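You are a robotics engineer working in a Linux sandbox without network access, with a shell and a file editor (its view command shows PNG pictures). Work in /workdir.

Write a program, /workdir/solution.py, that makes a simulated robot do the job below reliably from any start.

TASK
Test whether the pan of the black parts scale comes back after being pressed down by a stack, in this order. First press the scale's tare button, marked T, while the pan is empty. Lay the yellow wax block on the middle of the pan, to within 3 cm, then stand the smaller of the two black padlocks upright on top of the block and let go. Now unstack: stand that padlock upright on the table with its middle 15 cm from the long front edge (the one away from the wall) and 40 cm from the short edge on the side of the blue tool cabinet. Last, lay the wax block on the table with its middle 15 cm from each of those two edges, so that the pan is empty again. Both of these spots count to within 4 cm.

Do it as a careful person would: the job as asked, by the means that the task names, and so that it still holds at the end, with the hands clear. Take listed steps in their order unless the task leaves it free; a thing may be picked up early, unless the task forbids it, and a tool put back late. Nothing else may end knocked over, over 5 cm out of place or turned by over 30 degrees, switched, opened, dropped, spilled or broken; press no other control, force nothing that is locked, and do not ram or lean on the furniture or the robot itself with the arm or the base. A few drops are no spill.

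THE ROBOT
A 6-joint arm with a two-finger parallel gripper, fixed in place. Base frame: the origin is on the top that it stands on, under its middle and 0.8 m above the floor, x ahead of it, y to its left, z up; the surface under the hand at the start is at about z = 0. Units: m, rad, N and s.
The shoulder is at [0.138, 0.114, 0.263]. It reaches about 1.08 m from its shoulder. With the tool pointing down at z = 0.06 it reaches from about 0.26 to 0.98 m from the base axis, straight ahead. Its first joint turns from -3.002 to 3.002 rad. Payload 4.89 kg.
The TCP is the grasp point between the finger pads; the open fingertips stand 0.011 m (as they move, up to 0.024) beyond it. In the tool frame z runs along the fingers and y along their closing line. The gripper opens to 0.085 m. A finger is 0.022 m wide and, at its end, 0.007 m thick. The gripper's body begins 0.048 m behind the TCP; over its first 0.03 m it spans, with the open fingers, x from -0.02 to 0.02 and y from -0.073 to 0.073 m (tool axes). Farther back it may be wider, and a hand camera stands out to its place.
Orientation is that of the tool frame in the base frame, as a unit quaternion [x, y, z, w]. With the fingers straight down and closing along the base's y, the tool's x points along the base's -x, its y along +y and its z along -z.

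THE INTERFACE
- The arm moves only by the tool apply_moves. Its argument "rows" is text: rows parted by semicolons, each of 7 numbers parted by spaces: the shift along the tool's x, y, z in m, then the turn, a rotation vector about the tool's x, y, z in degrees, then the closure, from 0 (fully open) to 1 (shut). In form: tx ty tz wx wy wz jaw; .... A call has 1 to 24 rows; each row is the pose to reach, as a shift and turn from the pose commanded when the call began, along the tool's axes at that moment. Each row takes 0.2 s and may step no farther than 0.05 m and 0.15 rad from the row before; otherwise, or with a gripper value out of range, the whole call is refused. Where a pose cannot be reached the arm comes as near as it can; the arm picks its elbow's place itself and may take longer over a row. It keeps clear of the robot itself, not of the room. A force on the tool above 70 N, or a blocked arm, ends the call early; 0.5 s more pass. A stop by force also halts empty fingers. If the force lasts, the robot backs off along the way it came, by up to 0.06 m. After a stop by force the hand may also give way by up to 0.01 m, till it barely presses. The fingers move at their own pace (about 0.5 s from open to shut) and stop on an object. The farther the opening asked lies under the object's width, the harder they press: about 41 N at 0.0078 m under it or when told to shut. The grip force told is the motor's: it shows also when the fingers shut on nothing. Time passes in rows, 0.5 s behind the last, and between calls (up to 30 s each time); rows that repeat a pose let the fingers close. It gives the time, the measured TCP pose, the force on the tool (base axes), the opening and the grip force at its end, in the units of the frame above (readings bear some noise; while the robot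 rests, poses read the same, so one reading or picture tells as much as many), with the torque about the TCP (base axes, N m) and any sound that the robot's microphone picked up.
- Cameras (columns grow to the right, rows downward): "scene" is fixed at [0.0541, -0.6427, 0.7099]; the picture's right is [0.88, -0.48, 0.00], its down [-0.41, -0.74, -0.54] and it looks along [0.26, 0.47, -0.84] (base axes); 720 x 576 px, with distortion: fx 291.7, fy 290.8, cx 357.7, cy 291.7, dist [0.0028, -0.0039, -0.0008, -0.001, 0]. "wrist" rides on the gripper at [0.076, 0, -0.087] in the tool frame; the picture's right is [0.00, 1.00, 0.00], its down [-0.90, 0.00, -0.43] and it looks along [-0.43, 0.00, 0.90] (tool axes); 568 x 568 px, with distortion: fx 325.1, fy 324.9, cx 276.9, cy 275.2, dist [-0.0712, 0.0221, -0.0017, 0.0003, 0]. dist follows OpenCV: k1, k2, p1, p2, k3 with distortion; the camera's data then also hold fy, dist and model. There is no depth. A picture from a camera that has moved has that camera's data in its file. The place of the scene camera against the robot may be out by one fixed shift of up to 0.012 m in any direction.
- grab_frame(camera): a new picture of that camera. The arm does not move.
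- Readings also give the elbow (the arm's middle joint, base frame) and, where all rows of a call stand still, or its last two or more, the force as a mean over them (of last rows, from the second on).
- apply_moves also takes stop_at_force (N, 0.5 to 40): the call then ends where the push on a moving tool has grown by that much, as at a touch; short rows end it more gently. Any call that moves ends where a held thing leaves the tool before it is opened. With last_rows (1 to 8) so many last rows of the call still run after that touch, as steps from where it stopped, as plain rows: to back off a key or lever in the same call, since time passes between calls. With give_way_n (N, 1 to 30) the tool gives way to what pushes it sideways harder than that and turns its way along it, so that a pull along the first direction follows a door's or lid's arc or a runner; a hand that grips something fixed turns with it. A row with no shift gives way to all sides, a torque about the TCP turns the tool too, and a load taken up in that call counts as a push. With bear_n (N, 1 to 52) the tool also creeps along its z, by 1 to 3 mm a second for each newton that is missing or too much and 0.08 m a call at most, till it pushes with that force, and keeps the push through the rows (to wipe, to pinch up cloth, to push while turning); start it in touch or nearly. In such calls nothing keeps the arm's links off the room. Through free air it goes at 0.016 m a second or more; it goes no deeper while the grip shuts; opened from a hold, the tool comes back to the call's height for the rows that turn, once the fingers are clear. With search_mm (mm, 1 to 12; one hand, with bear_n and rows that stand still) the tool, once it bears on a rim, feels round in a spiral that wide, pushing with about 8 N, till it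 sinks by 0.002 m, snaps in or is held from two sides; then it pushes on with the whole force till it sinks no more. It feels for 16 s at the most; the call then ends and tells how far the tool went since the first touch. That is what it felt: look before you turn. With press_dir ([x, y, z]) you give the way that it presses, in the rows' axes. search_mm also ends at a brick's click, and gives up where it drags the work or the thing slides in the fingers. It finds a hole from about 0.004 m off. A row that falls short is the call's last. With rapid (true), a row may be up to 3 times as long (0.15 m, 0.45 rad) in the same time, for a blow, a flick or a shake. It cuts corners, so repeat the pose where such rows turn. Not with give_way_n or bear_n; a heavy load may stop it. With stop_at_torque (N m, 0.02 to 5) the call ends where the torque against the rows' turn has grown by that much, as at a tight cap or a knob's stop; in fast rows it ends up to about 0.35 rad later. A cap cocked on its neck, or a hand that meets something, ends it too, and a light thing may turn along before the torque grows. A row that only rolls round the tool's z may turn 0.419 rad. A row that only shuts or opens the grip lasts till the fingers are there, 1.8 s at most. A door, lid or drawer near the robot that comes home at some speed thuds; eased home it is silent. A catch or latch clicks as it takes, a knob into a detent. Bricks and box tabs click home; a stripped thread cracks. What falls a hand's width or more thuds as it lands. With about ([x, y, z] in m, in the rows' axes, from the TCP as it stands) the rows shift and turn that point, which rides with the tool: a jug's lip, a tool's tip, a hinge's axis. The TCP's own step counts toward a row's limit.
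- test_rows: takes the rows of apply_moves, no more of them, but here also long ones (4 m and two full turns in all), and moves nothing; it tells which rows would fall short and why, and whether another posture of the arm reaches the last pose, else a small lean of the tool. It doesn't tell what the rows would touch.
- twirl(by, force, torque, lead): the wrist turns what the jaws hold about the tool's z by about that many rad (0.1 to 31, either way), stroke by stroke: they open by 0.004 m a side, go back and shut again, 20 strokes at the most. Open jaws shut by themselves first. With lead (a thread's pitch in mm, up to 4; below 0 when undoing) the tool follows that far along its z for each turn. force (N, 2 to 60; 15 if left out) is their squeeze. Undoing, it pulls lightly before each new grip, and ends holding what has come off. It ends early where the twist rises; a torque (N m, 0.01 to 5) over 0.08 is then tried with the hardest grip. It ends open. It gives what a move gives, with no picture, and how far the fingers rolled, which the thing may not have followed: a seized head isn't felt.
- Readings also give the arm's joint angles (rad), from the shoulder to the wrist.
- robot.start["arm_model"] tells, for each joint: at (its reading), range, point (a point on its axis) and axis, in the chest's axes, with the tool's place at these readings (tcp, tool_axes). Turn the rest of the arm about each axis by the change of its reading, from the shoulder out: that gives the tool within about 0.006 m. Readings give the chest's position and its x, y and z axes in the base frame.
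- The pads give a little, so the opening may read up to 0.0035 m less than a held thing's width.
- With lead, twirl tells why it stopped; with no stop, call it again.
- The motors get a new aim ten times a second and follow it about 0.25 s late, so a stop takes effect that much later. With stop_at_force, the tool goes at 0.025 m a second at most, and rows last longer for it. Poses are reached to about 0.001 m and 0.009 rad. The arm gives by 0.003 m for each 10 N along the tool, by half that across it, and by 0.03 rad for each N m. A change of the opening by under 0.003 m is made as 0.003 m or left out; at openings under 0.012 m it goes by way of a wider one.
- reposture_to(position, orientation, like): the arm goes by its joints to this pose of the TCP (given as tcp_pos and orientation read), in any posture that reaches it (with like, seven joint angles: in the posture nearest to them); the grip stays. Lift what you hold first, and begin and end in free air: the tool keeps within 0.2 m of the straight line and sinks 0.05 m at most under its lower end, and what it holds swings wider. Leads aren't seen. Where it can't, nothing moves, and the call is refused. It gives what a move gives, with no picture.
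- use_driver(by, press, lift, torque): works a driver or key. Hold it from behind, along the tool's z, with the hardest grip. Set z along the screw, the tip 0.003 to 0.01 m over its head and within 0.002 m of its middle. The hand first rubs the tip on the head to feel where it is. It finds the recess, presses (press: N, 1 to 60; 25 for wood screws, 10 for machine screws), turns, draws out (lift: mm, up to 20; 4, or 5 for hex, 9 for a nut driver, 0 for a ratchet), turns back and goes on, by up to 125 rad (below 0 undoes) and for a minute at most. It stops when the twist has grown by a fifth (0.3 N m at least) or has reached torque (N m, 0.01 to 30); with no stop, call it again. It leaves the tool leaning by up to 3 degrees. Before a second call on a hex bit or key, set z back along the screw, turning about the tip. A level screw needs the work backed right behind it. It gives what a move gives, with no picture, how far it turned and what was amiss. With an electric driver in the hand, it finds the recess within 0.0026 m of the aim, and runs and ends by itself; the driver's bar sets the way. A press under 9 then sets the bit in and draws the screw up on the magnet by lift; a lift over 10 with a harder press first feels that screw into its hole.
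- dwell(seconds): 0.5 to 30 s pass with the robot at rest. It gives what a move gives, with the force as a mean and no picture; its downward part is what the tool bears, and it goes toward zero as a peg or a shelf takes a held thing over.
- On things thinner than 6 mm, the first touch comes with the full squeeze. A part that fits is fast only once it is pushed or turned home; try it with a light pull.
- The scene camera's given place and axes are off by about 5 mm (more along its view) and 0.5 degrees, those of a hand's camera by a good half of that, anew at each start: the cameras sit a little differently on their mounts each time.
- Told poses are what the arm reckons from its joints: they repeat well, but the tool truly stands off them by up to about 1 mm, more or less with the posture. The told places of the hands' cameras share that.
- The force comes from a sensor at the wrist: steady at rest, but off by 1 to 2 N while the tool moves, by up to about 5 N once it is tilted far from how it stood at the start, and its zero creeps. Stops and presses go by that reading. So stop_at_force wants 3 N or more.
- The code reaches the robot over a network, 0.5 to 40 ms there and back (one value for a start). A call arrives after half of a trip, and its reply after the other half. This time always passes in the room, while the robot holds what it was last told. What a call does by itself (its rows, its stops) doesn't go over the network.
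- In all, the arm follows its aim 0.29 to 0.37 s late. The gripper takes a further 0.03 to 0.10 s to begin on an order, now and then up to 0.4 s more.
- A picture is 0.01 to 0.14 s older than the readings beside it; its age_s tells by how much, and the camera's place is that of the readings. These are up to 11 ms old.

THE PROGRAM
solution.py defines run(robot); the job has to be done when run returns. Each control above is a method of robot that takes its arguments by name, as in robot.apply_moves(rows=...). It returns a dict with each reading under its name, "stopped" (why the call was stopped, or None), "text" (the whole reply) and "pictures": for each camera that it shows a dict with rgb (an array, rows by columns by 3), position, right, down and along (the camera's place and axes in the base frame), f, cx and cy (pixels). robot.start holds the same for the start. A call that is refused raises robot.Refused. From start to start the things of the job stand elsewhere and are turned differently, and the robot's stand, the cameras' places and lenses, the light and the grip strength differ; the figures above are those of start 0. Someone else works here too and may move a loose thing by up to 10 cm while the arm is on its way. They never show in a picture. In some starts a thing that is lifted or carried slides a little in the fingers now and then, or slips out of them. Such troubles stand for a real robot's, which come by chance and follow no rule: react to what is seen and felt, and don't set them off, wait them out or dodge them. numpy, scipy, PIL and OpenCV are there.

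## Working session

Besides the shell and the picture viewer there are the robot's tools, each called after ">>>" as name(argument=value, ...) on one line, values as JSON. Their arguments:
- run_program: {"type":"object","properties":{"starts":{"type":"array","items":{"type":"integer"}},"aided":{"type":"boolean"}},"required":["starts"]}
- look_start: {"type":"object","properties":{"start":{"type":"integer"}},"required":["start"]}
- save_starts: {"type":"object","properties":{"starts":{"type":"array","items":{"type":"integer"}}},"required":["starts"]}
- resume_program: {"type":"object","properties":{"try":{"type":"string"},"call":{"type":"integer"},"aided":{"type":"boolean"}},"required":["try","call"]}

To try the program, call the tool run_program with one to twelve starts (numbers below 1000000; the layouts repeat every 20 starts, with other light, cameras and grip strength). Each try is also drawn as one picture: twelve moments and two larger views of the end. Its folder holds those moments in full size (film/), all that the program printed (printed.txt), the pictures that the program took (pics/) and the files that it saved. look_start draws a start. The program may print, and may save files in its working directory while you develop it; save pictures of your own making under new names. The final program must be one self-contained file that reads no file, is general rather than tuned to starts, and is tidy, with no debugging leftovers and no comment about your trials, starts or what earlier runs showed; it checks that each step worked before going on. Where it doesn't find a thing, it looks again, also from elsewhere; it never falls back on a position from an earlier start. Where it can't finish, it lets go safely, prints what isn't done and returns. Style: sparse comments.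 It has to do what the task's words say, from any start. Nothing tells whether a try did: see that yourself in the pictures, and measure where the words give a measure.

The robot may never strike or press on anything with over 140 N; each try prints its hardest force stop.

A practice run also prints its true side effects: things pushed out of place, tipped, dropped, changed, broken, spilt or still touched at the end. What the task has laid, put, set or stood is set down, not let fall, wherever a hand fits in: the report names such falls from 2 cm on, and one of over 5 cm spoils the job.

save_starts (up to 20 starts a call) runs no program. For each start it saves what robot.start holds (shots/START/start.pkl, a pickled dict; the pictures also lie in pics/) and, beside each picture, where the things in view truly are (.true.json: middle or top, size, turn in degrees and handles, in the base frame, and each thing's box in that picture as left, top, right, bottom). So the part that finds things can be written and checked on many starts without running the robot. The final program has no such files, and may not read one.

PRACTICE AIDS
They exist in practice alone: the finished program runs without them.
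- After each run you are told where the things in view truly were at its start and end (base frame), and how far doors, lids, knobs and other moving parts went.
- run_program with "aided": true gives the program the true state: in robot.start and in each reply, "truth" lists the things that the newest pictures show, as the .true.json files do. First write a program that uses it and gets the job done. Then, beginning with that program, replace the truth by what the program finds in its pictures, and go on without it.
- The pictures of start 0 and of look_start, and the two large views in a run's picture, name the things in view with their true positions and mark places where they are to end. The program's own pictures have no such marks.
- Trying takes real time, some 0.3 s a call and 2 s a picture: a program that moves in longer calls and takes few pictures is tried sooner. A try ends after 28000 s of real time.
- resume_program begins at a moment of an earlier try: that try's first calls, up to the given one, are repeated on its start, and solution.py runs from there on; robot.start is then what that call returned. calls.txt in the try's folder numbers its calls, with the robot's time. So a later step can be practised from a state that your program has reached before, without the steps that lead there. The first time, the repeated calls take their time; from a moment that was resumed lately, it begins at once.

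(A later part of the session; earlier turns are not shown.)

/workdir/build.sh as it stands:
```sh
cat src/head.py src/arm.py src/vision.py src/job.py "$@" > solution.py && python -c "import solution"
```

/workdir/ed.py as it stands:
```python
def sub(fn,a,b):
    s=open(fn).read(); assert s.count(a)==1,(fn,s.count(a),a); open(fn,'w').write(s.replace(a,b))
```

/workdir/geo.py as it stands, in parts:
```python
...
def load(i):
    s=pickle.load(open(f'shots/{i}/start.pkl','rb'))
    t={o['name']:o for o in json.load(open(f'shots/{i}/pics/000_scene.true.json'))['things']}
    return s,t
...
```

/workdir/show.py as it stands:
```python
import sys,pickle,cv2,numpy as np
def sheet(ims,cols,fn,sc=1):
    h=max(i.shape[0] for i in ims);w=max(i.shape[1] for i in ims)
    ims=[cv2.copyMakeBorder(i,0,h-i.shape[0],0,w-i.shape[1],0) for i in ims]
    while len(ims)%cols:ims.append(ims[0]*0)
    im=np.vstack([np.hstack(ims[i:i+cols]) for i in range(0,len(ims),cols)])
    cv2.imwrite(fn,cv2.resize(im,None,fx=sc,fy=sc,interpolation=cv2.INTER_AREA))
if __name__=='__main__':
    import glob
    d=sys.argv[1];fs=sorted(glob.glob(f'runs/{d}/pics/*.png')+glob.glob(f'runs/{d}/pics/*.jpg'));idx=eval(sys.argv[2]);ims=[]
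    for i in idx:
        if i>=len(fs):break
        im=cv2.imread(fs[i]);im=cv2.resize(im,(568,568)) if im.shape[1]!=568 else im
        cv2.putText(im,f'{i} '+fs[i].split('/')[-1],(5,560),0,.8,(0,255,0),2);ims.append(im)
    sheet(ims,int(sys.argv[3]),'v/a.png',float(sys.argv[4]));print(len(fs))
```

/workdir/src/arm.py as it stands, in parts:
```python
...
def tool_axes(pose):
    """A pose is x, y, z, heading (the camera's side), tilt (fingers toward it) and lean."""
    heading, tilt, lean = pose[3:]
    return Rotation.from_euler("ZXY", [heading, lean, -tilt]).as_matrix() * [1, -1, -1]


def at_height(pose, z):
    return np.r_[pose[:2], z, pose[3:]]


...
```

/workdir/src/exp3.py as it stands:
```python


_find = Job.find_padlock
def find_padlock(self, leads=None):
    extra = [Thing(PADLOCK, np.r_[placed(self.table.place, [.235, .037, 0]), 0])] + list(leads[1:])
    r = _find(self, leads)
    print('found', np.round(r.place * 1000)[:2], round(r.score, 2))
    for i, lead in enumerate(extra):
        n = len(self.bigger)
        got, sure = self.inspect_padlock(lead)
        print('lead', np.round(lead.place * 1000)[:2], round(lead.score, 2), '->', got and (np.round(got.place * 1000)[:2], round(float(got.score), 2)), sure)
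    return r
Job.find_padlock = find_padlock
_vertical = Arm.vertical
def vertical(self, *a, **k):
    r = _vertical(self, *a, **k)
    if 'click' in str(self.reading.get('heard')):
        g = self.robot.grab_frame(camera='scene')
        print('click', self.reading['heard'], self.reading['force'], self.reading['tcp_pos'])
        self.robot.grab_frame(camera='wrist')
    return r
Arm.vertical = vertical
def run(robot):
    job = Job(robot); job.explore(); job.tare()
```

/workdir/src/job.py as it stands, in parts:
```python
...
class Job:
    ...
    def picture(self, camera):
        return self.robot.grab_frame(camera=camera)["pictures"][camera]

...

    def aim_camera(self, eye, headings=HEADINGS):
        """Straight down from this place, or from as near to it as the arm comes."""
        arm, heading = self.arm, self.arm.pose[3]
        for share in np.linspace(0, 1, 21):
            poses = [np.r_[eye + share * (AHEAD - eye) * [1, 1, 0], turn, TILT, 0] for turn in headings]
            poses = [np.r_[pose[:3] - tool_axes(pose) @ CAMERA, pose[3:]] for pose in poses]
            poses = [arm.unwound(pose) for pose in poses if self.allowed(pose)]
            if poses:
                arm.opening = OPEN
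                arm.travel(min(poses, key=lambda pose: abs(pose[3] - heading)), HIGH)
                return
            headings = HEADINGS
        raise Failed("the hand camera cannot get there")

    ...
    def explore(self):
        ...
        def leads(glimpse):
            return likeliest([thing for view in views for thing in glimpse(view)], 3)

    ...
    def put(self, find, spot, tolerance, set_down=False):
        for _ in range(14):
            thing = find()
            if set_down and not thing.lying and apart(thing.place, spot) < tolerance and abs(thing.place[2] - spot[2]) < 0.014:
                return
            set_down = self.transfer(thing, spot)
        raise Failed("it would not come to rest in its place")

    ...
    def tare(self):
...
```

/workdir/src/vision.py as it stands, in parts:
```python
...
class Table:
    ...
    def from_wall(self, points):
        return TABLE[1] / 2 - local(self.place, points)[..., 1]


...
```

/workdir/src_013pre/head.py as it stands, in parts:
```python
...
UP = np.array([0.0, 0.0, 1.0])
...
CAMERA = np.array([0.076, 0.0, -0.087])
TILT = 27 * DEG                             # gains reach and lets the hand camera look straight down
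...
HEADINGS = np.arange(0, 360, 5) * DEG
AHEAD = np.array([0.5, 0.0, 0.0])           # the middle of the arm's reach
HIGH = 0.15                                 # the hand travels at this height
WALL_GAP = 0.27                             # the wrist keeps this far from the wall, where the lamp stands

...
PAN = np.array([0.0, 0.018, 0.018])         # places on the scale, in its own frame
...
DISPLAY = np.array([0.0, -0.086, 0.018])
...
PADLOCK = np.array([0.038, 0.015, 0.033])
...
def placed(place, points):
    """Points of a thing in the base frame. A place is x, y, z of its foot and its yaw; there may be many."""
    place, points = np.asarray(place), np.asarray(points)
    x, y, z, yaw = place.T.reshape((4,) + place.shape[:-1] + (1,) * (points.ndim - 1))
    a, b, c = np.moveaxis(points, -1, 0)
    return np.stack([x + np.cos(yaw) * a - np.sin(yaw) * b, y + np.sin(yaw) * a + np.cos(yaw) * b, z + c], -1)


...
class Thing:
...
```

>>> run_program(starts=[27,12,67,69,77], aided=true)

```text
start 27: the program ran to its end; ended at 166 s after 88 calls; force stops 0; side effects: strongbox was pushed out of place; box padlock was pushed out of place; goggles strap was pushed out of place; picture: runs/013_start27/film.png
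truly, at the start (base frame, m): parts scale tare button middle [0.954, -0.481, 0.019], slid to -0.0 (shut 0.0, open 0.002); wax block middle [0.632, -0.563, 0.014], turned -1.0 degrees; parts scale pan top [0.989, -0.369, 0.018], turned -45.0 degrees; small padlock middle [0.444, 0.045, 0.017], turned -170.0 degrees; wooden table top top [0.442, 0.018, 0.0], turned -45.0 degrees; small padlock shackle middle [0.444, 0.045, 0.044], slid to 0.0001 (shut 0.0, open 0.008); seventeen millimetre spanner middle [0.434, 0.162, 0.003], turned -64.0 degrees; nineteen millimetre spanner middle [0.525, 0.189, 0.004], turned -95.0 degrees; big padlock shackle middle [0.634, -0.121, 0.052], slid to 0.0001 (shut 0.0, open 0.011); twenty-two millimetre spanner middle [0.266, 0.0, 0.004], turned -43.0 degrees; big padlock middle [0.635, -0.122, 0.019], turned -37.0 degrees; twenty-four millimetre spanner middle [0.467, -0.19, 0.005], turned 136.0 degrees; small padlock key middle [0.368, 0.324, 0.001], turned 25.0 degrees; big padlock key middle [0.312, 0.339, 0.001], turned 65.0 degrees
truly, at the end (base frame, m): parts scale tare button middle [0.954, -0.481, 0.019], slid to -0.0 (shut 0.0, open 0.002); wax block middle [0.632, -0.563, 0.014], turned -1.0 degrees; parts scale pan top [0.989, -0.369, 0.018], turned -45.0 degrees; small padlock middle [0.444, 0.045, 0.017], turned -170.0 degrees; wooden table top top [0.442, 0.018, 0.0], turned -45.0 degrees; parts scale middle [0.976, -0.381, 0.009], turned -45.0 degrees; wing nut middle [0.739, -0.428, 0.018], turned -45.0 degrees; nut middle [0.813, -0.264, 0.018], turned -45.0 degrees; steel parts dish middle [0.806, -0.24, 0.021], turned -45.0 degrees; bench lamp switch middle [1.107, -0.24, 0.022], slid to -0.0 (shut 0.0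, open 0.002); washer middle [0.784, -0.243, 0.015], turned -45.0 degrees; bolt middle [0.818, -0.22, 0.023], turned -35.0 degrees; small lock nut middle [0.679, -0.367, 0.012], turned -45.0 degrees; bench lamp middle [1.09, -0.156, 0.228], turned -135.0 degrees; large lock nut middle [0.619, -0.307, 0.013], turned -45.0 degrees
truly, parts that move: parts scale tare button slides from 0 (shut) to 2 (open) mm: -0 at the start, -0 to 0.9 on the way, -0 at the end; small padlock shackle slides from 0 (shut) to 8 (open) mm: 0.1 at the start, 0.1 to 0.1 on the way, 0.1 at the end; big padlock shackle slides from 0 (shut) to 11 (open) mm: 0.1 at the start, 0.1 to 0.1 on the way, 0.1 at the end; blue padlock shackle slides from 0 (shut) to 9 (open) mm: 0.1 at the start, 0.1 to 0.1 on the way, 0.1 at the end; wooden box lid turns from 0 (shut) to 105 (open) degrees: -0 at the start, -0 to -0 on the way, -0 at the end; hasp turns from 0 (shut) to 175 (open) degrees: 0 at the start, 0 to 0 on the way, 0 at the end; green padlock shackle slides from 0 (shut) to 8 (open) mm: 0.1 at the start, 0.1 to 0.1 on the way, 0.1 at the end; bench lamp switch slides from 0 (shut) to 2 (open) mm: -0 at the start, -0 to -0 on the way, -0 at the end
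found [444.  43.] 1.13
lead [ 636. -124.] 0.0 -> None None
lead [199. 576.] 1.11 -> (array([487., 415.]), 0.64) False
lead [155. 260.] 1.02 -> (array([146., 267.]), 0.51) False
click click [-0.2, -1.1, 1.8] [0.9525, -0.4803, 0.0447]

start 12: the program ran to its end; ended at 124 s after 67 calls; force stops 0; side effects: none; picture: runs/013_start12/film.png
truly, at the start (base frame, m): wax block middle [0.816, -0.532, 0.014], turned -125.0 degrees; parts scale pan top [0.989, -0.369, 0.018], turned -45.0 degrees; small padlock middle [0.444, 0.045, 0.017], turned -170.0 degrees; wooden table top top [0.442, 0.018, 0.0], turned -45.0 degrees; large lock nut middle [0.619, -0.307, 0.013], turned -45.0 degrees; twenty-four millimetre spanner middle [0.467, -0.19, 0.005], turned 136.0 degrees; big padlock shackle middle [0.634, -0.121, 0.052], slid to 0.0001 (shut 0.0, open 0.011); big padlock middle [0.635, -0.122, 0.019], turned -37.0 degrees; small lock nut middle [0.679, -0.367, 0.012], turned -45.0 degrees; washer middle [0.784, -0.243, 0.015], turned -45.0 degrees; steel parts dish middle [0.806, -0.24, 0.021], turned -45.0 degrees; bolt middle [0.818, -0.22, 0.023], turned -35.0 degrees; nut middle [0.813, -0.264, 0.018], turned -45.0 degrees; small padlock shackle middle [0.444, 0.045, 0.044], slid to 0.0001 (shut 0.0, open 0.008); twenty-two millimetre spanner middle [0.266, 0.0, 0.004], turned -43.0 degrees
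truly, at the end (base frame, m): wax block middle [0.816, -0.532, 0.014], turned -125.0 degrees; parts scale pan top [0.989, -0.369, 0.018], turned -45.0 degrees; small padlock middle [0.444, 0.045, 0.017], turned -170.0 degrees; wooden table top top [0.442, 0.018, 0.0], turned -45.0 degrees; parts scale middle [0.976, -0.381, 0.009], turned -45.0 degrees; wing nut middle [0.739, -0.428, 0.018], turned -45.0 degrees; steel parts dish middle [0.806, -0.24, 0.021], turned -45.0 degrees; bolt middle [0.818, -0.22, 0.023], turned -35.0 degrees; bench lamp middle [1.09, -0.156, 0.228], turned -135.0 degrees
truly, parts that move: big padlock shackle slides from 0 (shut) to 11 (open) mm: 0.1 at the start, 0.1 to 0.1 on the way, 0.1 at the end; small padlock shackle slides from 0 (shut) to 8 (open) mm: 0.1 at the start, 0.1 to 0.1 on the way, 0.1 at the end; blue padlock shackle slides from 0 (shut) to 9 (open) mm: 0.1 at the start, 0.1 to 0.1 on the way, 0.1 at the end; hasp turns from 0 (shut) to 175 (open) degrees: 0 at the start, 0 to 0 on the way, 0 at the end; green padlock shackle slides from 0 (shut) to 8 (open) mm: 0.1 at the start, 0.1 to 0.1 on the way, 0.1 at the end; parts scale tare button slides from 0 (shut) to 2 (open) mm: -0 at the start, -0 to -0 on the way, -0 at the end; bench lamp switch slides from 0 (shut) to 2 (open) mm: -0 at the start, -0 to -0 on the way, -0 at the end; wooden box lid turns from 0 (shut) to 105 (open) degrees: -0 at the start, -0 to -0 on the way, -0 at the end
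found [446.  44.] 1.16
lead [ 636. -124.] 0.0 -> None None
lead [164. 298.] 0.54 -> None None
lead [ 774. -302.] 0.54 -> None None
click click [1.0, 1.2, 2.9] [0.9538, -0.4792, 0.0453]

start 67: the program ran to its end; ended at 118 s after 67 calls; force stops 0; side effects: none; picture: runs/013_start67/film.png
truly, at the start (base frame, m): parts scale tare button middle [0.954, -0.482, 0.019], slid to -0.0 (shut 0.0, open 0.002); wax block middle [0.631, -0.564, 0.014], turned -1.0 degrees; parts scale pan top [0.989, -0.369, 0.018], turned -45.0 degrees; small padlock middle [0.444, 0.045, 0.017], turned -170.0 degrees; wooden table top top [0.442, 0.018, 0.0], turned -45.0 degrees; twenty-four millimetre spanner middle [0.467, -0.19, 0.005], turned 136.0 degrees; large lock nut middle [0.619, -0.308, 0.013], turned -45.0 degrees; small lock nut middle [0.679, -0.368, 0.012], turned -45.0 degrees; big padlock middle [0.635, -0.122, 0.019], turned -37.0 degrees; wing nut middle [0.739, -0.428, 0.018], turned -45.0 degrees; small padlock shackle middle [0.444, 0.045, 0.044], slid to 0.0001 (shut 0.0, open 0.008); twenty-two millimetre spanner middle [0.266, 0.0, 0.004], turned -43.0 degrees; washer middle [0.783, -0.243, 0.015], turned -45.0 degrees
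truly, at the end (base frame, m): parts scale tare button middle [0.954, -0.482, 0.019], slid to -0.0 (shut 0.0, open 0.002); wax block middle [0.631, -0.564, 0.014], turned -1.0 degrees; parts scale pan top [0.989, -0.369, 0.018], turned -45.0 degrees; small padlock middle [0.444, 0.045, 0.017], turned -170.0 degrees; wooden table top top [0.442, 0.018, 0.0], turned -45.0 degrees; parts scale middle [0.976, -0.382, 0.009], turned -45.0 degrees; wing nut middle [0.739, -0.428, 0.018], turned -45.0 degrees; nut middle [0.813, -0.264, 0.018], turned -45.0 degrees; steel parts dish middle [0.806, -0.24, 0.021], turned -45.0 degrees; washer middle [0.783, -0.243, 0.015], turned -45.0 degrees; bolt middle [0.817, -0.221, 0.023], turned -35.0 degrees; small lock nut middle [0.679, -0.368, 0.012], turned -45.0 degrees; bench lamp middle [1.089, -0.156, 0.228], turned -135.0 degrees; large lock nut middle [0.619, -0.308, 0.013], turned -45.0 degrees
truly, parts that move: parts scale tare button slides from 0 (shut) to 2 (open) mm: -0 at the start, -0 to 0.9 on the way, -0 at the end; small padlock shackle slides from 0 (shut) to 8 (open) mm: 0.1 at the start, 0.1 to 0.1 on the way, 0.1 at the end; big padlock shackle slides from 0 (shut) to 11 (open) mm: 0.1 at the start, 0.1 to 0.1 on the way, 0.1 at the end; blue padlock shackle slides from 0 (shut) to 9 (open) mm: 0.1 at the start, 0.1 to 0.1 on the way, 0.1 at the end; hasp turns from 0 (shut) to 175 (open) degrees: 0 at the start, 0 to 0 on the way, 0 at the end; bench lamp switch slides from 0 (shut) to 2 (open) mm: -0 at the start, -0 to -0 on the way, -0 at the end; vice jaw slides from 0 (shut) to 80 (open) mm: -0 at the start, -0 to -0 on the way, -0 at the end; wooden box lid turns from 0 (shut) to 105 (open) degrees: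 -0 at the start, -0 to -0 on the way, -0 at the end
found [445.  43.] 1.1
lead [ 637. -125.] 0.0 -> None None
lead [147. 267.] 0.57 -> (array([139., 271.]), 0.6) False
lead [154. 303.] 0.54 -> (array([148., 269.]), 0.6) False
click click [-0.9, 1.3, 3.7] [0.953, -0.4811, 0.0452]

start 69: the program ran to its end; ended at 114 s after 65 calls; force stops 0; side effects: none; picture: runs/013_start69/film.png
truly, at the start (base frame, m): parts scale tare button middle [0.883, -0.41, 0.019], slid to -0.0 (shut 0.0, open 0.002); wax block middle [0.654, -0.483, 0.014], turned -62.0 degrees; parts scale pan top [0.918, -0.298, 0.018], turned -45.0 degrees; small padlock middle [0.373, 0.116, 0.017], turned -170.0 degrees; wooden table top top [0.371, 0.089, 0.0], turned -45.0 degrees; small lock nut middle [0.608, -0.297, 0.012], turned -45.0 degrees; wing nut middle [0.668, -0.357, 0.018], turned -45.0 degrees; large lock nut middle [0.548, -0.237, 0.013], turned -45.0 degrees
truly, at the end (base frame, m): wax block middle [0.654, -0.483, 0.014], turned -62.0 degrees; parts scale pan top [0.918, -0.298, 0.018], turned -45.0 degrees; small padlock middle [0.373, 0.116, 0.017], turned -170.0 degrees; wooden table top top [0.371, 0.089, 0.0], turned -45.0 degrees; parts scale middle [0.905, -0.311, 0.009], turned -45.0 degrees; wing nut middle [0.668, -0.357, 0.018], turned -45.0 degrees; nut middle [0.743, -0.193, 0.018], turned -45.0 degrees; steel parts dish middle [0.735, -0.169, 0.021], turned -45.0 degrees; washer middle [0.713, -0.172, 0.015], turned -45.0 degrees; bolt middle [0.747, -0.15, 0.023], turned -35.0 degrees; bench lamp middle [1.019, -0.085, 0.228], turned -135.0 degrees; large lock nut middle [0.548, -0.237, 0.013], turned -45.0 degrees
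truly, parts that move: parts scale tare button slides from 0 (shut) to 2 (open) mm: -0 at the start, -0 to -0 on the way, -0 at the end; big padlock shackle slides from 0 (shut) to 11 (open) mm: 0.1 at the start, 0.1 to 0.1 on the way, 0.1 at the end; small padlock shackle slides from 0 (shut) to 8 (open) mm: 0.1 at the start, 0.1 to 0.1 on the way, 0.1 at the end; blue padlock shackle slides from 0 (shut) to 9 (open) mm: 0.1 at the start, 0.1 to 0.1 on the way, 0.1 at the end; bench lamp switch slides from 0 (shut) to 2 (open) mm: -0 at the start, -0 to -0 on the way, -0 at the end
found [372. 115.] 1.06
lead [566. -52.] 0.0 -> None None
lead [372. 457.] 0.67 -> (array([382., 468.]), 0.64) False
lead [ 673. -191.] 0.63 -> None None
click click [-0.4, -1.2, 1.6] [0.8812, -0.4077, 0.0452]

start 77: the program ran to its end; ended at 135 s after 71 calls; force stops 0; side effects: none; picture: runs/013_start77/film.png
truly, at the start (base frame, m): parts scale tare button middle [0.919, -0.446, 0.019], slid to -0.0 (shut 0.0, open 0.002); wax block middle [0.436, -0.526, 0.014], turned 54.0 degrees; parts scale pan top [0.953, -0.334, 0.018], turned -45.0 degrees; small padlock middle [0.408, 0.08, 0.017], turned -170.0 degrees; wooden table top top [0.407, 0.053, 0.0], turned -45.0 degrees; twenty-four millimetre spanner middle [0.432, -0.155, 0.005], turned 136.0 degrees
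truly, at the end (base frame, m): parts scale tare button middle [0.919, -0.446, 0.019], slid to -0.0 (shut 0.0, open 0.002); wax block middle [0.436, -0.526, 0.014], turned 54.0 degrees; parts scale pan top [0.953, -0.334, 0.018], turned -45.0 degrees; small padlock middle [0.408, 0.08, 0.017], turned -170.0 degrees; wooden table top top [0.407, 0.053, 0.0], turned -45.0 degrees; parts scale middle [0.94, -0.346, 0.009], turned -45.0 degrees; wing nut middle [0.704, -0.392, 0.018], turned -45.0 degrees; nut middle [0.778, -0.229, 0.018], turned -45.0 degrees; steel parts dish middle [0.771, -0.205, 0.021], turned -45.0 degrees; washer middle [0.748, -0.208, 0.015], turned -45.0 degrees; bolt middle [0.782, -0.185, 0.023], turned -35.0 degrees; small lock nut middle [0.643, -0.332, 0.012], turned -45.0 degrees; bench lamp middle [1.054, -0.121, 0.228], turned -135.0 degrees; large lock nut middle [0.583, -0.272, 0.013], turned -45.0 degrees
truly, parts that move: parts scale tare button slides from 0 (shut) to 2 (open) mm: -0 at the start, -0 to 1.1 on the way, -0 at the end; small padlock shackle slides from 0 (shut) to 8 (open) mm: 0.1 at the start, 0.1 to 0.1 on the way, 0.1 at the end; big padlock shackle slides from 0 (shut) to 11 (open) mm: 0.1 at the start, 0.1 to 0.1 on the way, 0.1 at the end; blue padlock shackle slides from 0 (shut) to 9 (open) mm: 0.1 at the start, 0.1 to 0.1 on the way, 0.1 at the end; wooden box lid turns from 0 (shut) to 105 (open) degrees: -0 at the start, -0 to -0 on the way, -0 at the end; hasp turns from 0 (shut) to 175 (open) degrees: 0 at the start, 0 to 0 on the way, -0 at the end; bench lamp switch slides from 0 (shut) to 2 (open) mm: -0 at the start, -0 to -0 on the way, -0 at the end; vice jaw slides from 0 (shut) to 80 (open)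 mm: -0 at the start, -0 to -0 on the way, -0 at the end
found [406.  80.] 1.13
lead [597. -88.] 0.0 -> None None
lead [300. 493.] 0.86 -> (array([299., 513.]), 0.69) False
lead [125. 301.] 0.67 -> (array([ 99., 304.]), 0.46) False
click click [-1.6, 1.7, 4.0] [0.915, -0.4432, 0.0459]
```

View /workdir/runs/013_start27/film.png

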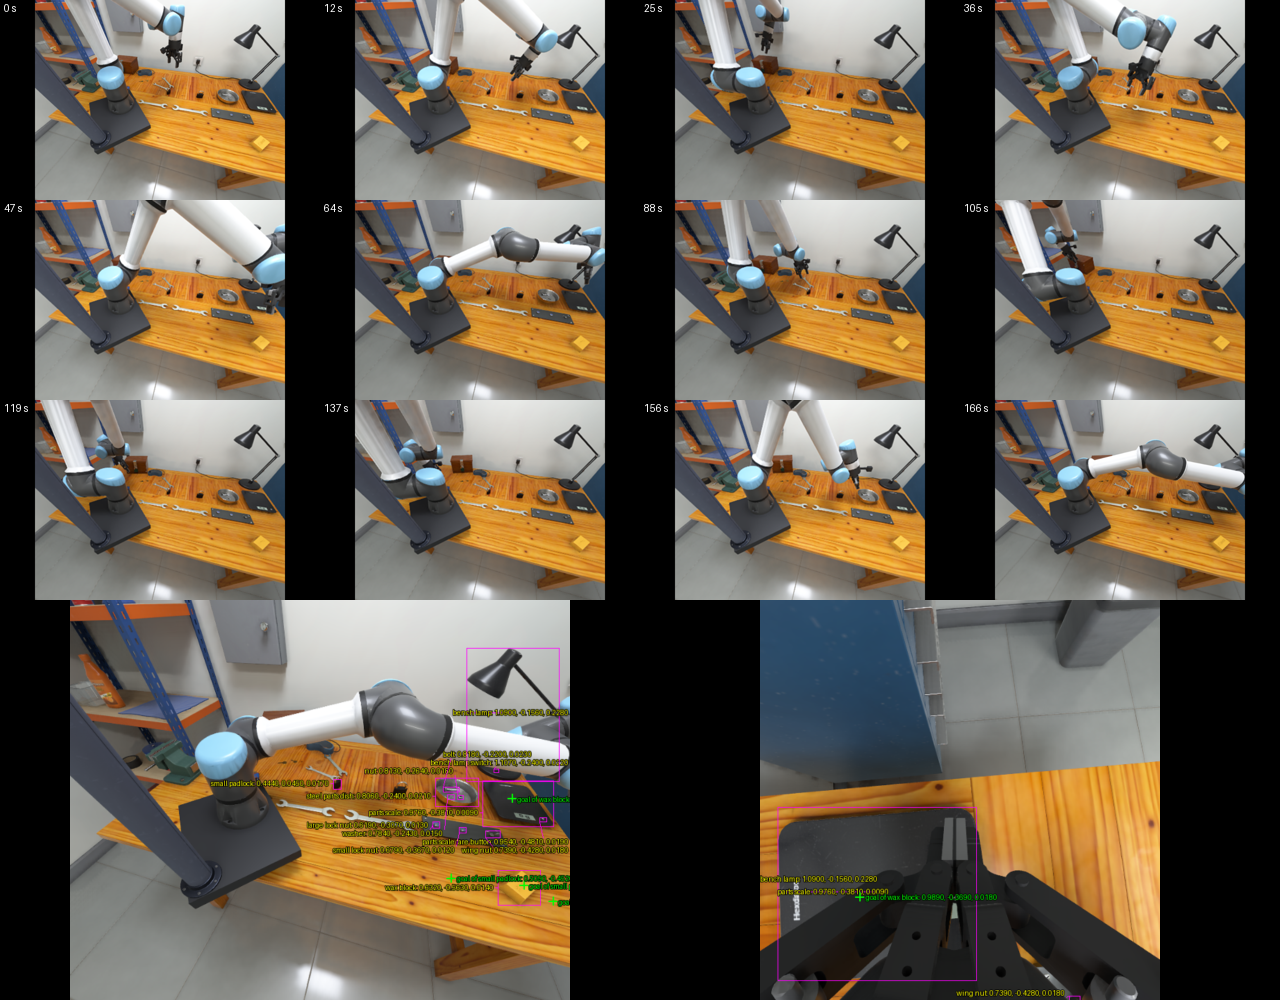

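```bash
cd /workdir && cat runs/013_start27/trace.txt | cut -c1-200 && python - <<'EOF'
import pickle,numpy as np
L=pickle.load(open('runs/013_start27/log.pkl','rb'))
for i,(n,_,kw,d) in enumerate(L):
    if n=='apply_moves' and i>30: print(i,d['t'],d['tcp_pos'],d['force'],d['stopped'],d.get('heard'))
seen={}
for n,_,kw,d in L:
    for t in d.get('truth',[]):
        if t.get('name') not in seen: seen[t.get('name')]=t
for k,t in seen.items(): print(k,t.get('centre'),t.get('foot_top_z'),t.get('size'))
EOF
cat tr.py
```

```text
 42 p21 t68 inspect_scale: [ 976 -383    0  -45] 0.76 -> True
 42 p21 t68 small_padlocks: [443  44   0  11] 1.09 | [444  44   0  11] 1.09 | [443  44   0  10] 1.08
 42 p21 t68 small_padlocks: [443  42   0  16] 1.11 | [443  42   0 197] 1.11 | [443  42   0  16] 1.11
 42 p21 t68 small_padlocks: [155 260   0 118] 1.02 | [338 470   0  69] 0.92 | [338 470   0  70] 0.92
 42 p21 t68 small_padlocks: [199 576   0 136] 1.11 | [348 495   0  21] 0.84 | [343 492   0  34] 0.82
 42 p21 t68 small_padlocks: []
 42 p21 t68 small_padlocks: [ 623 -369    0  133] 0.32 | [ 600 -331    0   62] 0.31 | [ 623 -369    0  133] 0.31
 42 p21 t68 small_padlocks: [ 120 -206    0   92] 0.39 | [ 111 -208    0   89] 0.39 | [ 121 -188    0   90] 0.30
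 42 p21 t68 small_padlocks: [443  46   0 183] 1.27 | [ 808 -219    0  149] 0.38 | [ 807 -218    0  150] 0.38
 42 p21 t68 small_padlocks: []
 42 p21 t68 small_padlocks: [1005 -337   18   88] 0.27
 42 p21 t68 small_padlocks: [ 716 -454    0  135] 0.22 | [ 710 -448    0  135] 0.21 | [ 664 -390    0   38] 0.21
 42 p21 t68 small_padlocks: [ 896 -644    0   46] 0.15 | [ 896 -644    0   48] 0.15 | [ 904 -636    0   47] 0.14
 42 p21 t68 small_padlocks: [445  41   0 185] 1.33 | [445  41   0   3] 1.32 | [460  38   0 144] 0.66
 49 p24 t88 small_padlocks: [444  43   0  12] 1.13 | [444  44   0  12] 1.13 | [444  43   0  12] 1.13
 49 p24 t88 inspect_padlock: [444  43   0  12] 1.13 -> True
 55 p27 t98 small_padlocks: [ 785 -178    0   27] 0.27 | [ 780 -199    0   44] lying 0.18 | [ 620 -277    0   45] lying 0.17
 55 p27 t98 inspect_padlock: None -> None
 62 p30 t111 small_padlocks: [328 461   0 131] 0.68 | [152 631   0 141] 0.57 | [164 640   0  36] 0.45
 68 p33 t122 small_padlocks: [428 432   0  36] 0.65 | [425 427   0  42] 0.61 | [421 419   0  86] 0.50
 74 p36 t132 small_padlocks: [487 415   0  48] 0.64 | [492 419   0  51] 0.62 | [483 411   0  48] 0.62
 74 p36 t132 inspect_padlock: [487 415   0  48] 0.64 -> False
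 80 p39 t147 small_padlocks: [146 267   0 266] lying 0.51 | [146 267   0 266] lying 0.51 | [137 269   0  69] 0.48
 80 p39 t147 inspect_padlock: [146 267   0 266] lying 0.51 -> False
 80 p39 t147 explore: None
mount [ 0.5 -0.8 -2.7  2.9  3.   2.7] corner [ 687 -843    0] wax [ 631 -565    0  179] 1.00 padlock [444  43   0  12] 1.13 decoys ['[ 635 -123    0  144] 1.11']
 88 p41 t166 tare: None
31 47.1 [0.6023, -0.4917, 0.2484] [0.5, -1.7, -1.5] None None
33 49.5 [0.733, -0.6219, 0.2474] [-0.1, -0.9, -0.8] None None
35 55.5 [0.3212, 0.1831, 0.2471] [-0.4, -1.7, -1.1] None None
36 56.8 [0.2864, 0.2615, 0.2486] [0.1, -2.1, -0.7] None None
38 64.0 [0.9553, -0.3475, 0.1876] [0.4, -0.7, -1.0] None None
39 65.0 [0.967, -0.355, 0.1886] [0.2, -1.0, -0.4] None None
41 67.7 [0.9427, -0.4577, 0.0791] [-0.1, -1.1, -0.4] None None
43 80.9 [0.431, 0.0649, 0.1482] [-0.3, -1.4, -0.8] None None
44 82.2 [0.4328, 0.0669, 0.123] [0.2, 0.0, -0.4] None None
46 85.0 [0.3624, 0.0936, 0.1235] [0.3, -1.6, -0.8] None None
48 88.0 [0.462, 0.1466, 0.1229] [0.6, -1.6, 0.4] None None
50 92.3 [0.6232, -0.0988, 0.1239] [1.1, -1.2, -0.5] None None
52 95.1 [0.544, -0.0681, 0.1228] [-0.1, -1.1, -0.5] None None
54 98.1 [0.6522, -0.0182, 0.1227] [0.5, -1.2, -0.5] None None
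56 104.7 [0.1714, 0.5849, 0.152] [0.9, -1.4, 2.5] None None
57 106.0 [0.1703, 0.5923, 0.1385] [-3.8, 9.8, 32.5] None None
59 108.6 [0.0972, 0.5421, 0.1092] [0.3, -0.5, 0.7] None None
61 111.3 [0.1505, 0.6297, 0.1391] [-2.4, 0.2, 32.3] None None
63 116.0 [0.2992, 0.4583, 0.1162] [-2.3, -3.0, 6.7] None None
65 118.7 [0.2302, 0.4182, 0.1217] [1.0, -0.6, 0.7] None None
67 121.5 [0.264, 0.5126, 0.1397] [1.8, -1.6, 35.6] None None
69 126.0 [0.3986, 0.42, 0.11] [0.5, 0.1, 3.0] None None
71 128.8 [0.3582, 0.3518, 0.1221] [1.1, 0.1, 0.7] None None
73 131.8 [0.3262, 0.4679, 0.1231] [-0.4, -1.3, 2.4] None None
75 137.2 [0.1299, 0.2751, 0.1229] [1.0, -0.6, 0.7] None None
77 142.2 [0.2611, 0.1641, 0.1225] [-0.8, -1.6, -0.8] None None
79 147.2 [0.1088, 0.3566, 0.1224] [-0.3, -0.3, 0.5] None None
81 150.6 [0.1088, 0.3566, 0.1225] [-0.3, -0.3, 0.4] None None
82 156.1 [0.6692, -0.1987, 0.1497] [0.1, -0.9, -0.6] None None
83 159.8 [0.9514, -0.4801, 0.0814] [0.7, -0.8, 0.7] None None
84 161.5 [0.9516, -0.48, 0.0598] [0.4, -1.0, 0.6] None None
85 164.2 [0.9525, -0.4803, 0.0447] [-0.2, -1.1, 1.8] stopped in row 11: the force on the tool changed by as much as was asked; the commanded pose now lies on the row's line, as far along as the tool got click
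88 166.1 [0.9522, -0.48, 0.1479] [0.1, -1.0, -0.7] None None
parts scale tare button [0.954, -0.481, 0.019] None None
wax block [0.632, -0.563, 0.014] [0.0, 0.028] [0.086, 0.056, 0.028]
parts scale pan None None [0.146, 0.14]
small padlock [0.444, 0.045, 0.017] [0.0, 0.033] [0.038, 0.015, 0.033]
wooden table top None None [1.52, 0.83]
small padlock shackle [0.444, 0.045, 0.044] None None
seventeen millimetre spanner [0.434, 0.162, 0.003] [0.0, 0.007] [0.176, 0.035, 0.007]
nineteen millimetre spanner [0.525, 0.189, 0.004] [0.0, 0.008] [0.202, 0.04, 0.008]
big padlock shackle [0.634, -0.121, 0.052] None None
twenty-two millimetre spanner [0.266, 0.0, 0.004] [0.0, 0.009] [0.23, 0.046, 0.009]
big padlock [0.635, -0.122, 0.019] [0.0, 0.037] [0.05, 0.021, 0.037]
twenty-four millimetre spanner [0.467, -0.19, 0.005] [0.0, 0.01] [0.251, 0.051, 0.009]
small padlock key [0.368, 0.324, 0.001] [0.0, 0.002] [0.021, 0.002, 0.038]
big padlock key [0.312, 0.339, 0.001] [0.0, 0.002] [0.024, 0.002, 0.046]
large lock nut [0.619, -0.307, 0.013] [0.008, 0.018] [0.022, 0.019, 0.01]
small lock nut [0.679, -0.367, 0.012] [0.008, 0.016] [0.02, 0.017, 0.008]
washer [0.784, -0.243, 0.015] [0.014, 0.017] [0.024, 0.024, 0.003]
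bolt [0.818, -0.22, 0.023] [0.014, 0.031] [0.058, 0.02, 0.017]
steel parts dish [0.806, -0.24, 0.021] [0.0, 0.042] [0.15, 0.146, 0.042]
nut [0.813, -0.264, 0.018] [0.014, 0.022] [0.019, 0.016, 0.008]
safety goggles [0.404, 0.447, 0.02] [0.0, 0.04] [0.156, 0.071, 0.04]
blue padlock [0.156, 0.286, 0.009] [0.0, 0.018] [0.045, 0.018, 0.039]
goggles strap [0.437, 0.505, 0.003] None None
blue padlock key [0.163, 0.305, 0.009] [0.008, 0.01] [0.022, 0.002, 0.043]
blue padlock shackle [0.144, 0.255, 0.009] None None
wooden box lid [0.265, 0.633, 0.132] None None
green padlock [0.202, 0.57, 0.047] [0.03, 0.064] [0.038, 0.015, 0.033]
hasp [0.209, 0.577, 0.102] None None
green padlock shackle [0.201, 0.57, 0.075] None None
wooden box [0.255, 0.623, 0.063] [0.0, 0.125] [0.22, 0.179, 0.125]
wing nut [0.739, -0.428, 0.018] [0.008, 0.028] [0.039, 0.013, 0.02]
parts scale [0.976, -0.381, 0.009] [0.0, 0.018] [0.17, 0.22, 0.018]
bench lamp [1.09, -0.156, 0.228] [0.0, 0.456] [0.17, 0.374, 0.456]
bench lamp switch [1.107, -0.24, 0.022] None None
vice jaw [-0.142, 0.524, 0.07] None None
vice screw bar [-0.195, 0.576, 0.046] None None
key cabinet door [0.366, 0.719, 0.53] None None
blue padlock cylinder [0.159, 0.294, 0.009] None None
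import sys,pickle,numpy as np,cv2
from solution import *
from show import sheet
def hmap(d):
    W=pickle.load(open(d+'/world.pkl','rb'));L=pickle.load(open(d+'/log.pkl','rb'))
    H=W['fixed'];im=cv2.applyColorMap((H/.12*255).astype(np.uint8),cv2.COLORMAP_JET);im[H==0]=0
    im=cv2.resize(np.ascontiguousarray(im.transpose(1,0,2)[::-1]),None,fx=3,fy=3,interpolation=0)
    for n,_,kw,r in L:
        if n=='apply_moves':
            rows=np.array([[float(x) for x in a.split()] for a in kw['rows'].split(';')]);P=np.array(rd['tcp_pos'])+Rotation.from_quat(rd['orientation']).apply(rows[:,:3])
            for p,j in zip(P,rows[:,6]):
                q=(local(W['table'],p)[:2]+TABLE/2)/.005*3
                cv2.circle(im,(int(q[0]),im.shape[0]-int(q[1])),2 if p[2]<.12 else 1,(255,255,255) if p[2]<.12 else (120,120,120),-1)
        if 'tcp_pos' in r:rd=r
    return im
if __name__=='__main__':sheet([hmap('runs/'+d) for d in sys.argv[1:]],2,'v/a.png',1)
```

```bash
cd /workdir && python tr.py 013_start27 013_start77 012_start78 012_start96 && python ms.py "[('013_start27',[8,9,10,11,28,31])]" 3 0.7; cat ms.py; ls v
```

```text
import sys,glob,cv2
from show import sheet
ims=[]
for d,idx in eval(sys.argv[1]):
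    fs=sorted(glob.glob(f'runs/{d}/pics/*.png'),key=lambda f:(int(f.split('/')[-1].split('_')[0]),f))
    for i in idx:
        im=cv2.resize(cv2.imread(fs[i]),(568,568));cv2.putText(im,f'{d} {i}',(5,560),0,.8,(0,255,0),2);ims.append(im)
sheet(ims,int(sys.argv[2]),'v/a.png',float(sys.argv[3]))
a.png
b.png
hand.png
pl.png
sc0.png
sc1.png
sc2.png
sc3.png
sc4.png
wax.png
```

```bash
cd /workdir && cp v/a.png v/b.png && python tr.py 013_start27 013_start77 012_start78 012_start96
```

```text
(no output)
```

View /workdir/v/a.png

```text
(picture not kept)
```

View /workdir/v/b.png

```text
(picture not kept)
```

```bash
cd /workdir && cat > /tmp/p2.py <<'EOF'
from ed import sub
J='src/job.py'
sub('src/head.py',"WALL_GAP = 0.27 ","TALL = 0.19                                 # and stays at this one along the wall and beside the robot\nWALL_GAP = 0.27 ")
sub(J,'''    def aim_camera(self, eye, headings=HEADINGS):
''','''    def camera_pose(self, eye, heading):
        pose = np.r_[eye, heading, TILT, 0]
        pose[:3] -= tool_axes(pose) @ CAMERA
        in_the_open = self.table and self.table.from_wall(pose[:3]) > WALL_GAP + 0.02 and pose[0] > 0.1
        return pose if in_the_open else at_height(pose, max(pose[2], TALL))

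    def aim_camera(self, eye, headings=HEADINGS):
''')
sub(J,'''            poses = [np.r_[eye + share * (AHEAD - eye) * [1, 1, 0], turn, TILT, 0] for turn in headings]
            poses = [np.r_[pose[:3] - tool_axes(pose) @ CAMERA, pose[3:]] for pose in poses]
''','''            poses = [self.camera_pose(eye + share * (AHEAD - eye) * [1, 1, 0], turn) for turn in headings]
''')
sub('src/head.py',"HIGH = 0.15 ","HIGH = 0.16 ")
sub('src/exp3.py',"    job = Job(robot); job.explore(); job.tare()","""    job = Job(robot); job.explore()
    job.put(job.find_wax, placed(job.scale.place, PAN), 0.016)
    eye = placed(job.scale.place, DISPLAY) + 0.2 * UP
    job.aim_camera(eye); cv2.imwrite('before.png', job.picture('wrist')['rgb'][..., ::-1].astype(np.uint8))
    job.wax.place = job.wax.place * 0
    job.tare()
    job.aim_camera(eye); cv2.imwrite('after.png', job.picture('wrist')['rgb'][..., ::-1].astype(np.uint8))""")
sub('src/exp3.py',"    extra = [Thing(PADLOCK, np.r_[placed(self.table.place, [.235, .037, 0]), 0])] + list(leads[1:])","    extra = [Thing(PADLOCK, np.r_[placed(self.table.place, p), 0]) for p in ([-.56, .21, 0], [-.5, .13, 0], [-.68, -.05, 0], [.65, .3, 0])]")
sub('src/exp3.py',"Arm.vertical = vertical\n","")
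EOF
PYTHONPATH=. python /tmp/p2.py && sh build.sh src/trace.py && python k1.py && python w1.py && sh build.sh src/exp3.py src/trace.py
```

```text
009_start12 {('wax', 'low'): 12, ('pad', 'low'): 12, ('unpad', 'low'): 12, ('lying', 'low'): 12, ('lyscale', 'low'): 12}
009_start19 {('wax', 'low'): 12, ('pad', 'low'): 12, ('unpad', 'low'): 12, ('lying', 'low'): 12, ('lyscale', 'low'): 12}
009_start2 {('wax', 'low'): 12, ('pad', 'low'): 12, ('unpad', 'low'): 12, ('lying', 'low'): 12, ('lyscale', 'low'): 12}
009_start14 {('wax', 'low'): 12, ('pad', 'low'): 12, ('unpad', 'low'): 12, ('lying', 'low'): 12, ('lyscale', 'low'): 12}
009_start12 Counter({'ok': 150})
009_start19 Counter({'ok': 150})
009_start2 Counter({'ok': 150})
009_start14 Counter({'ok': 150})
```

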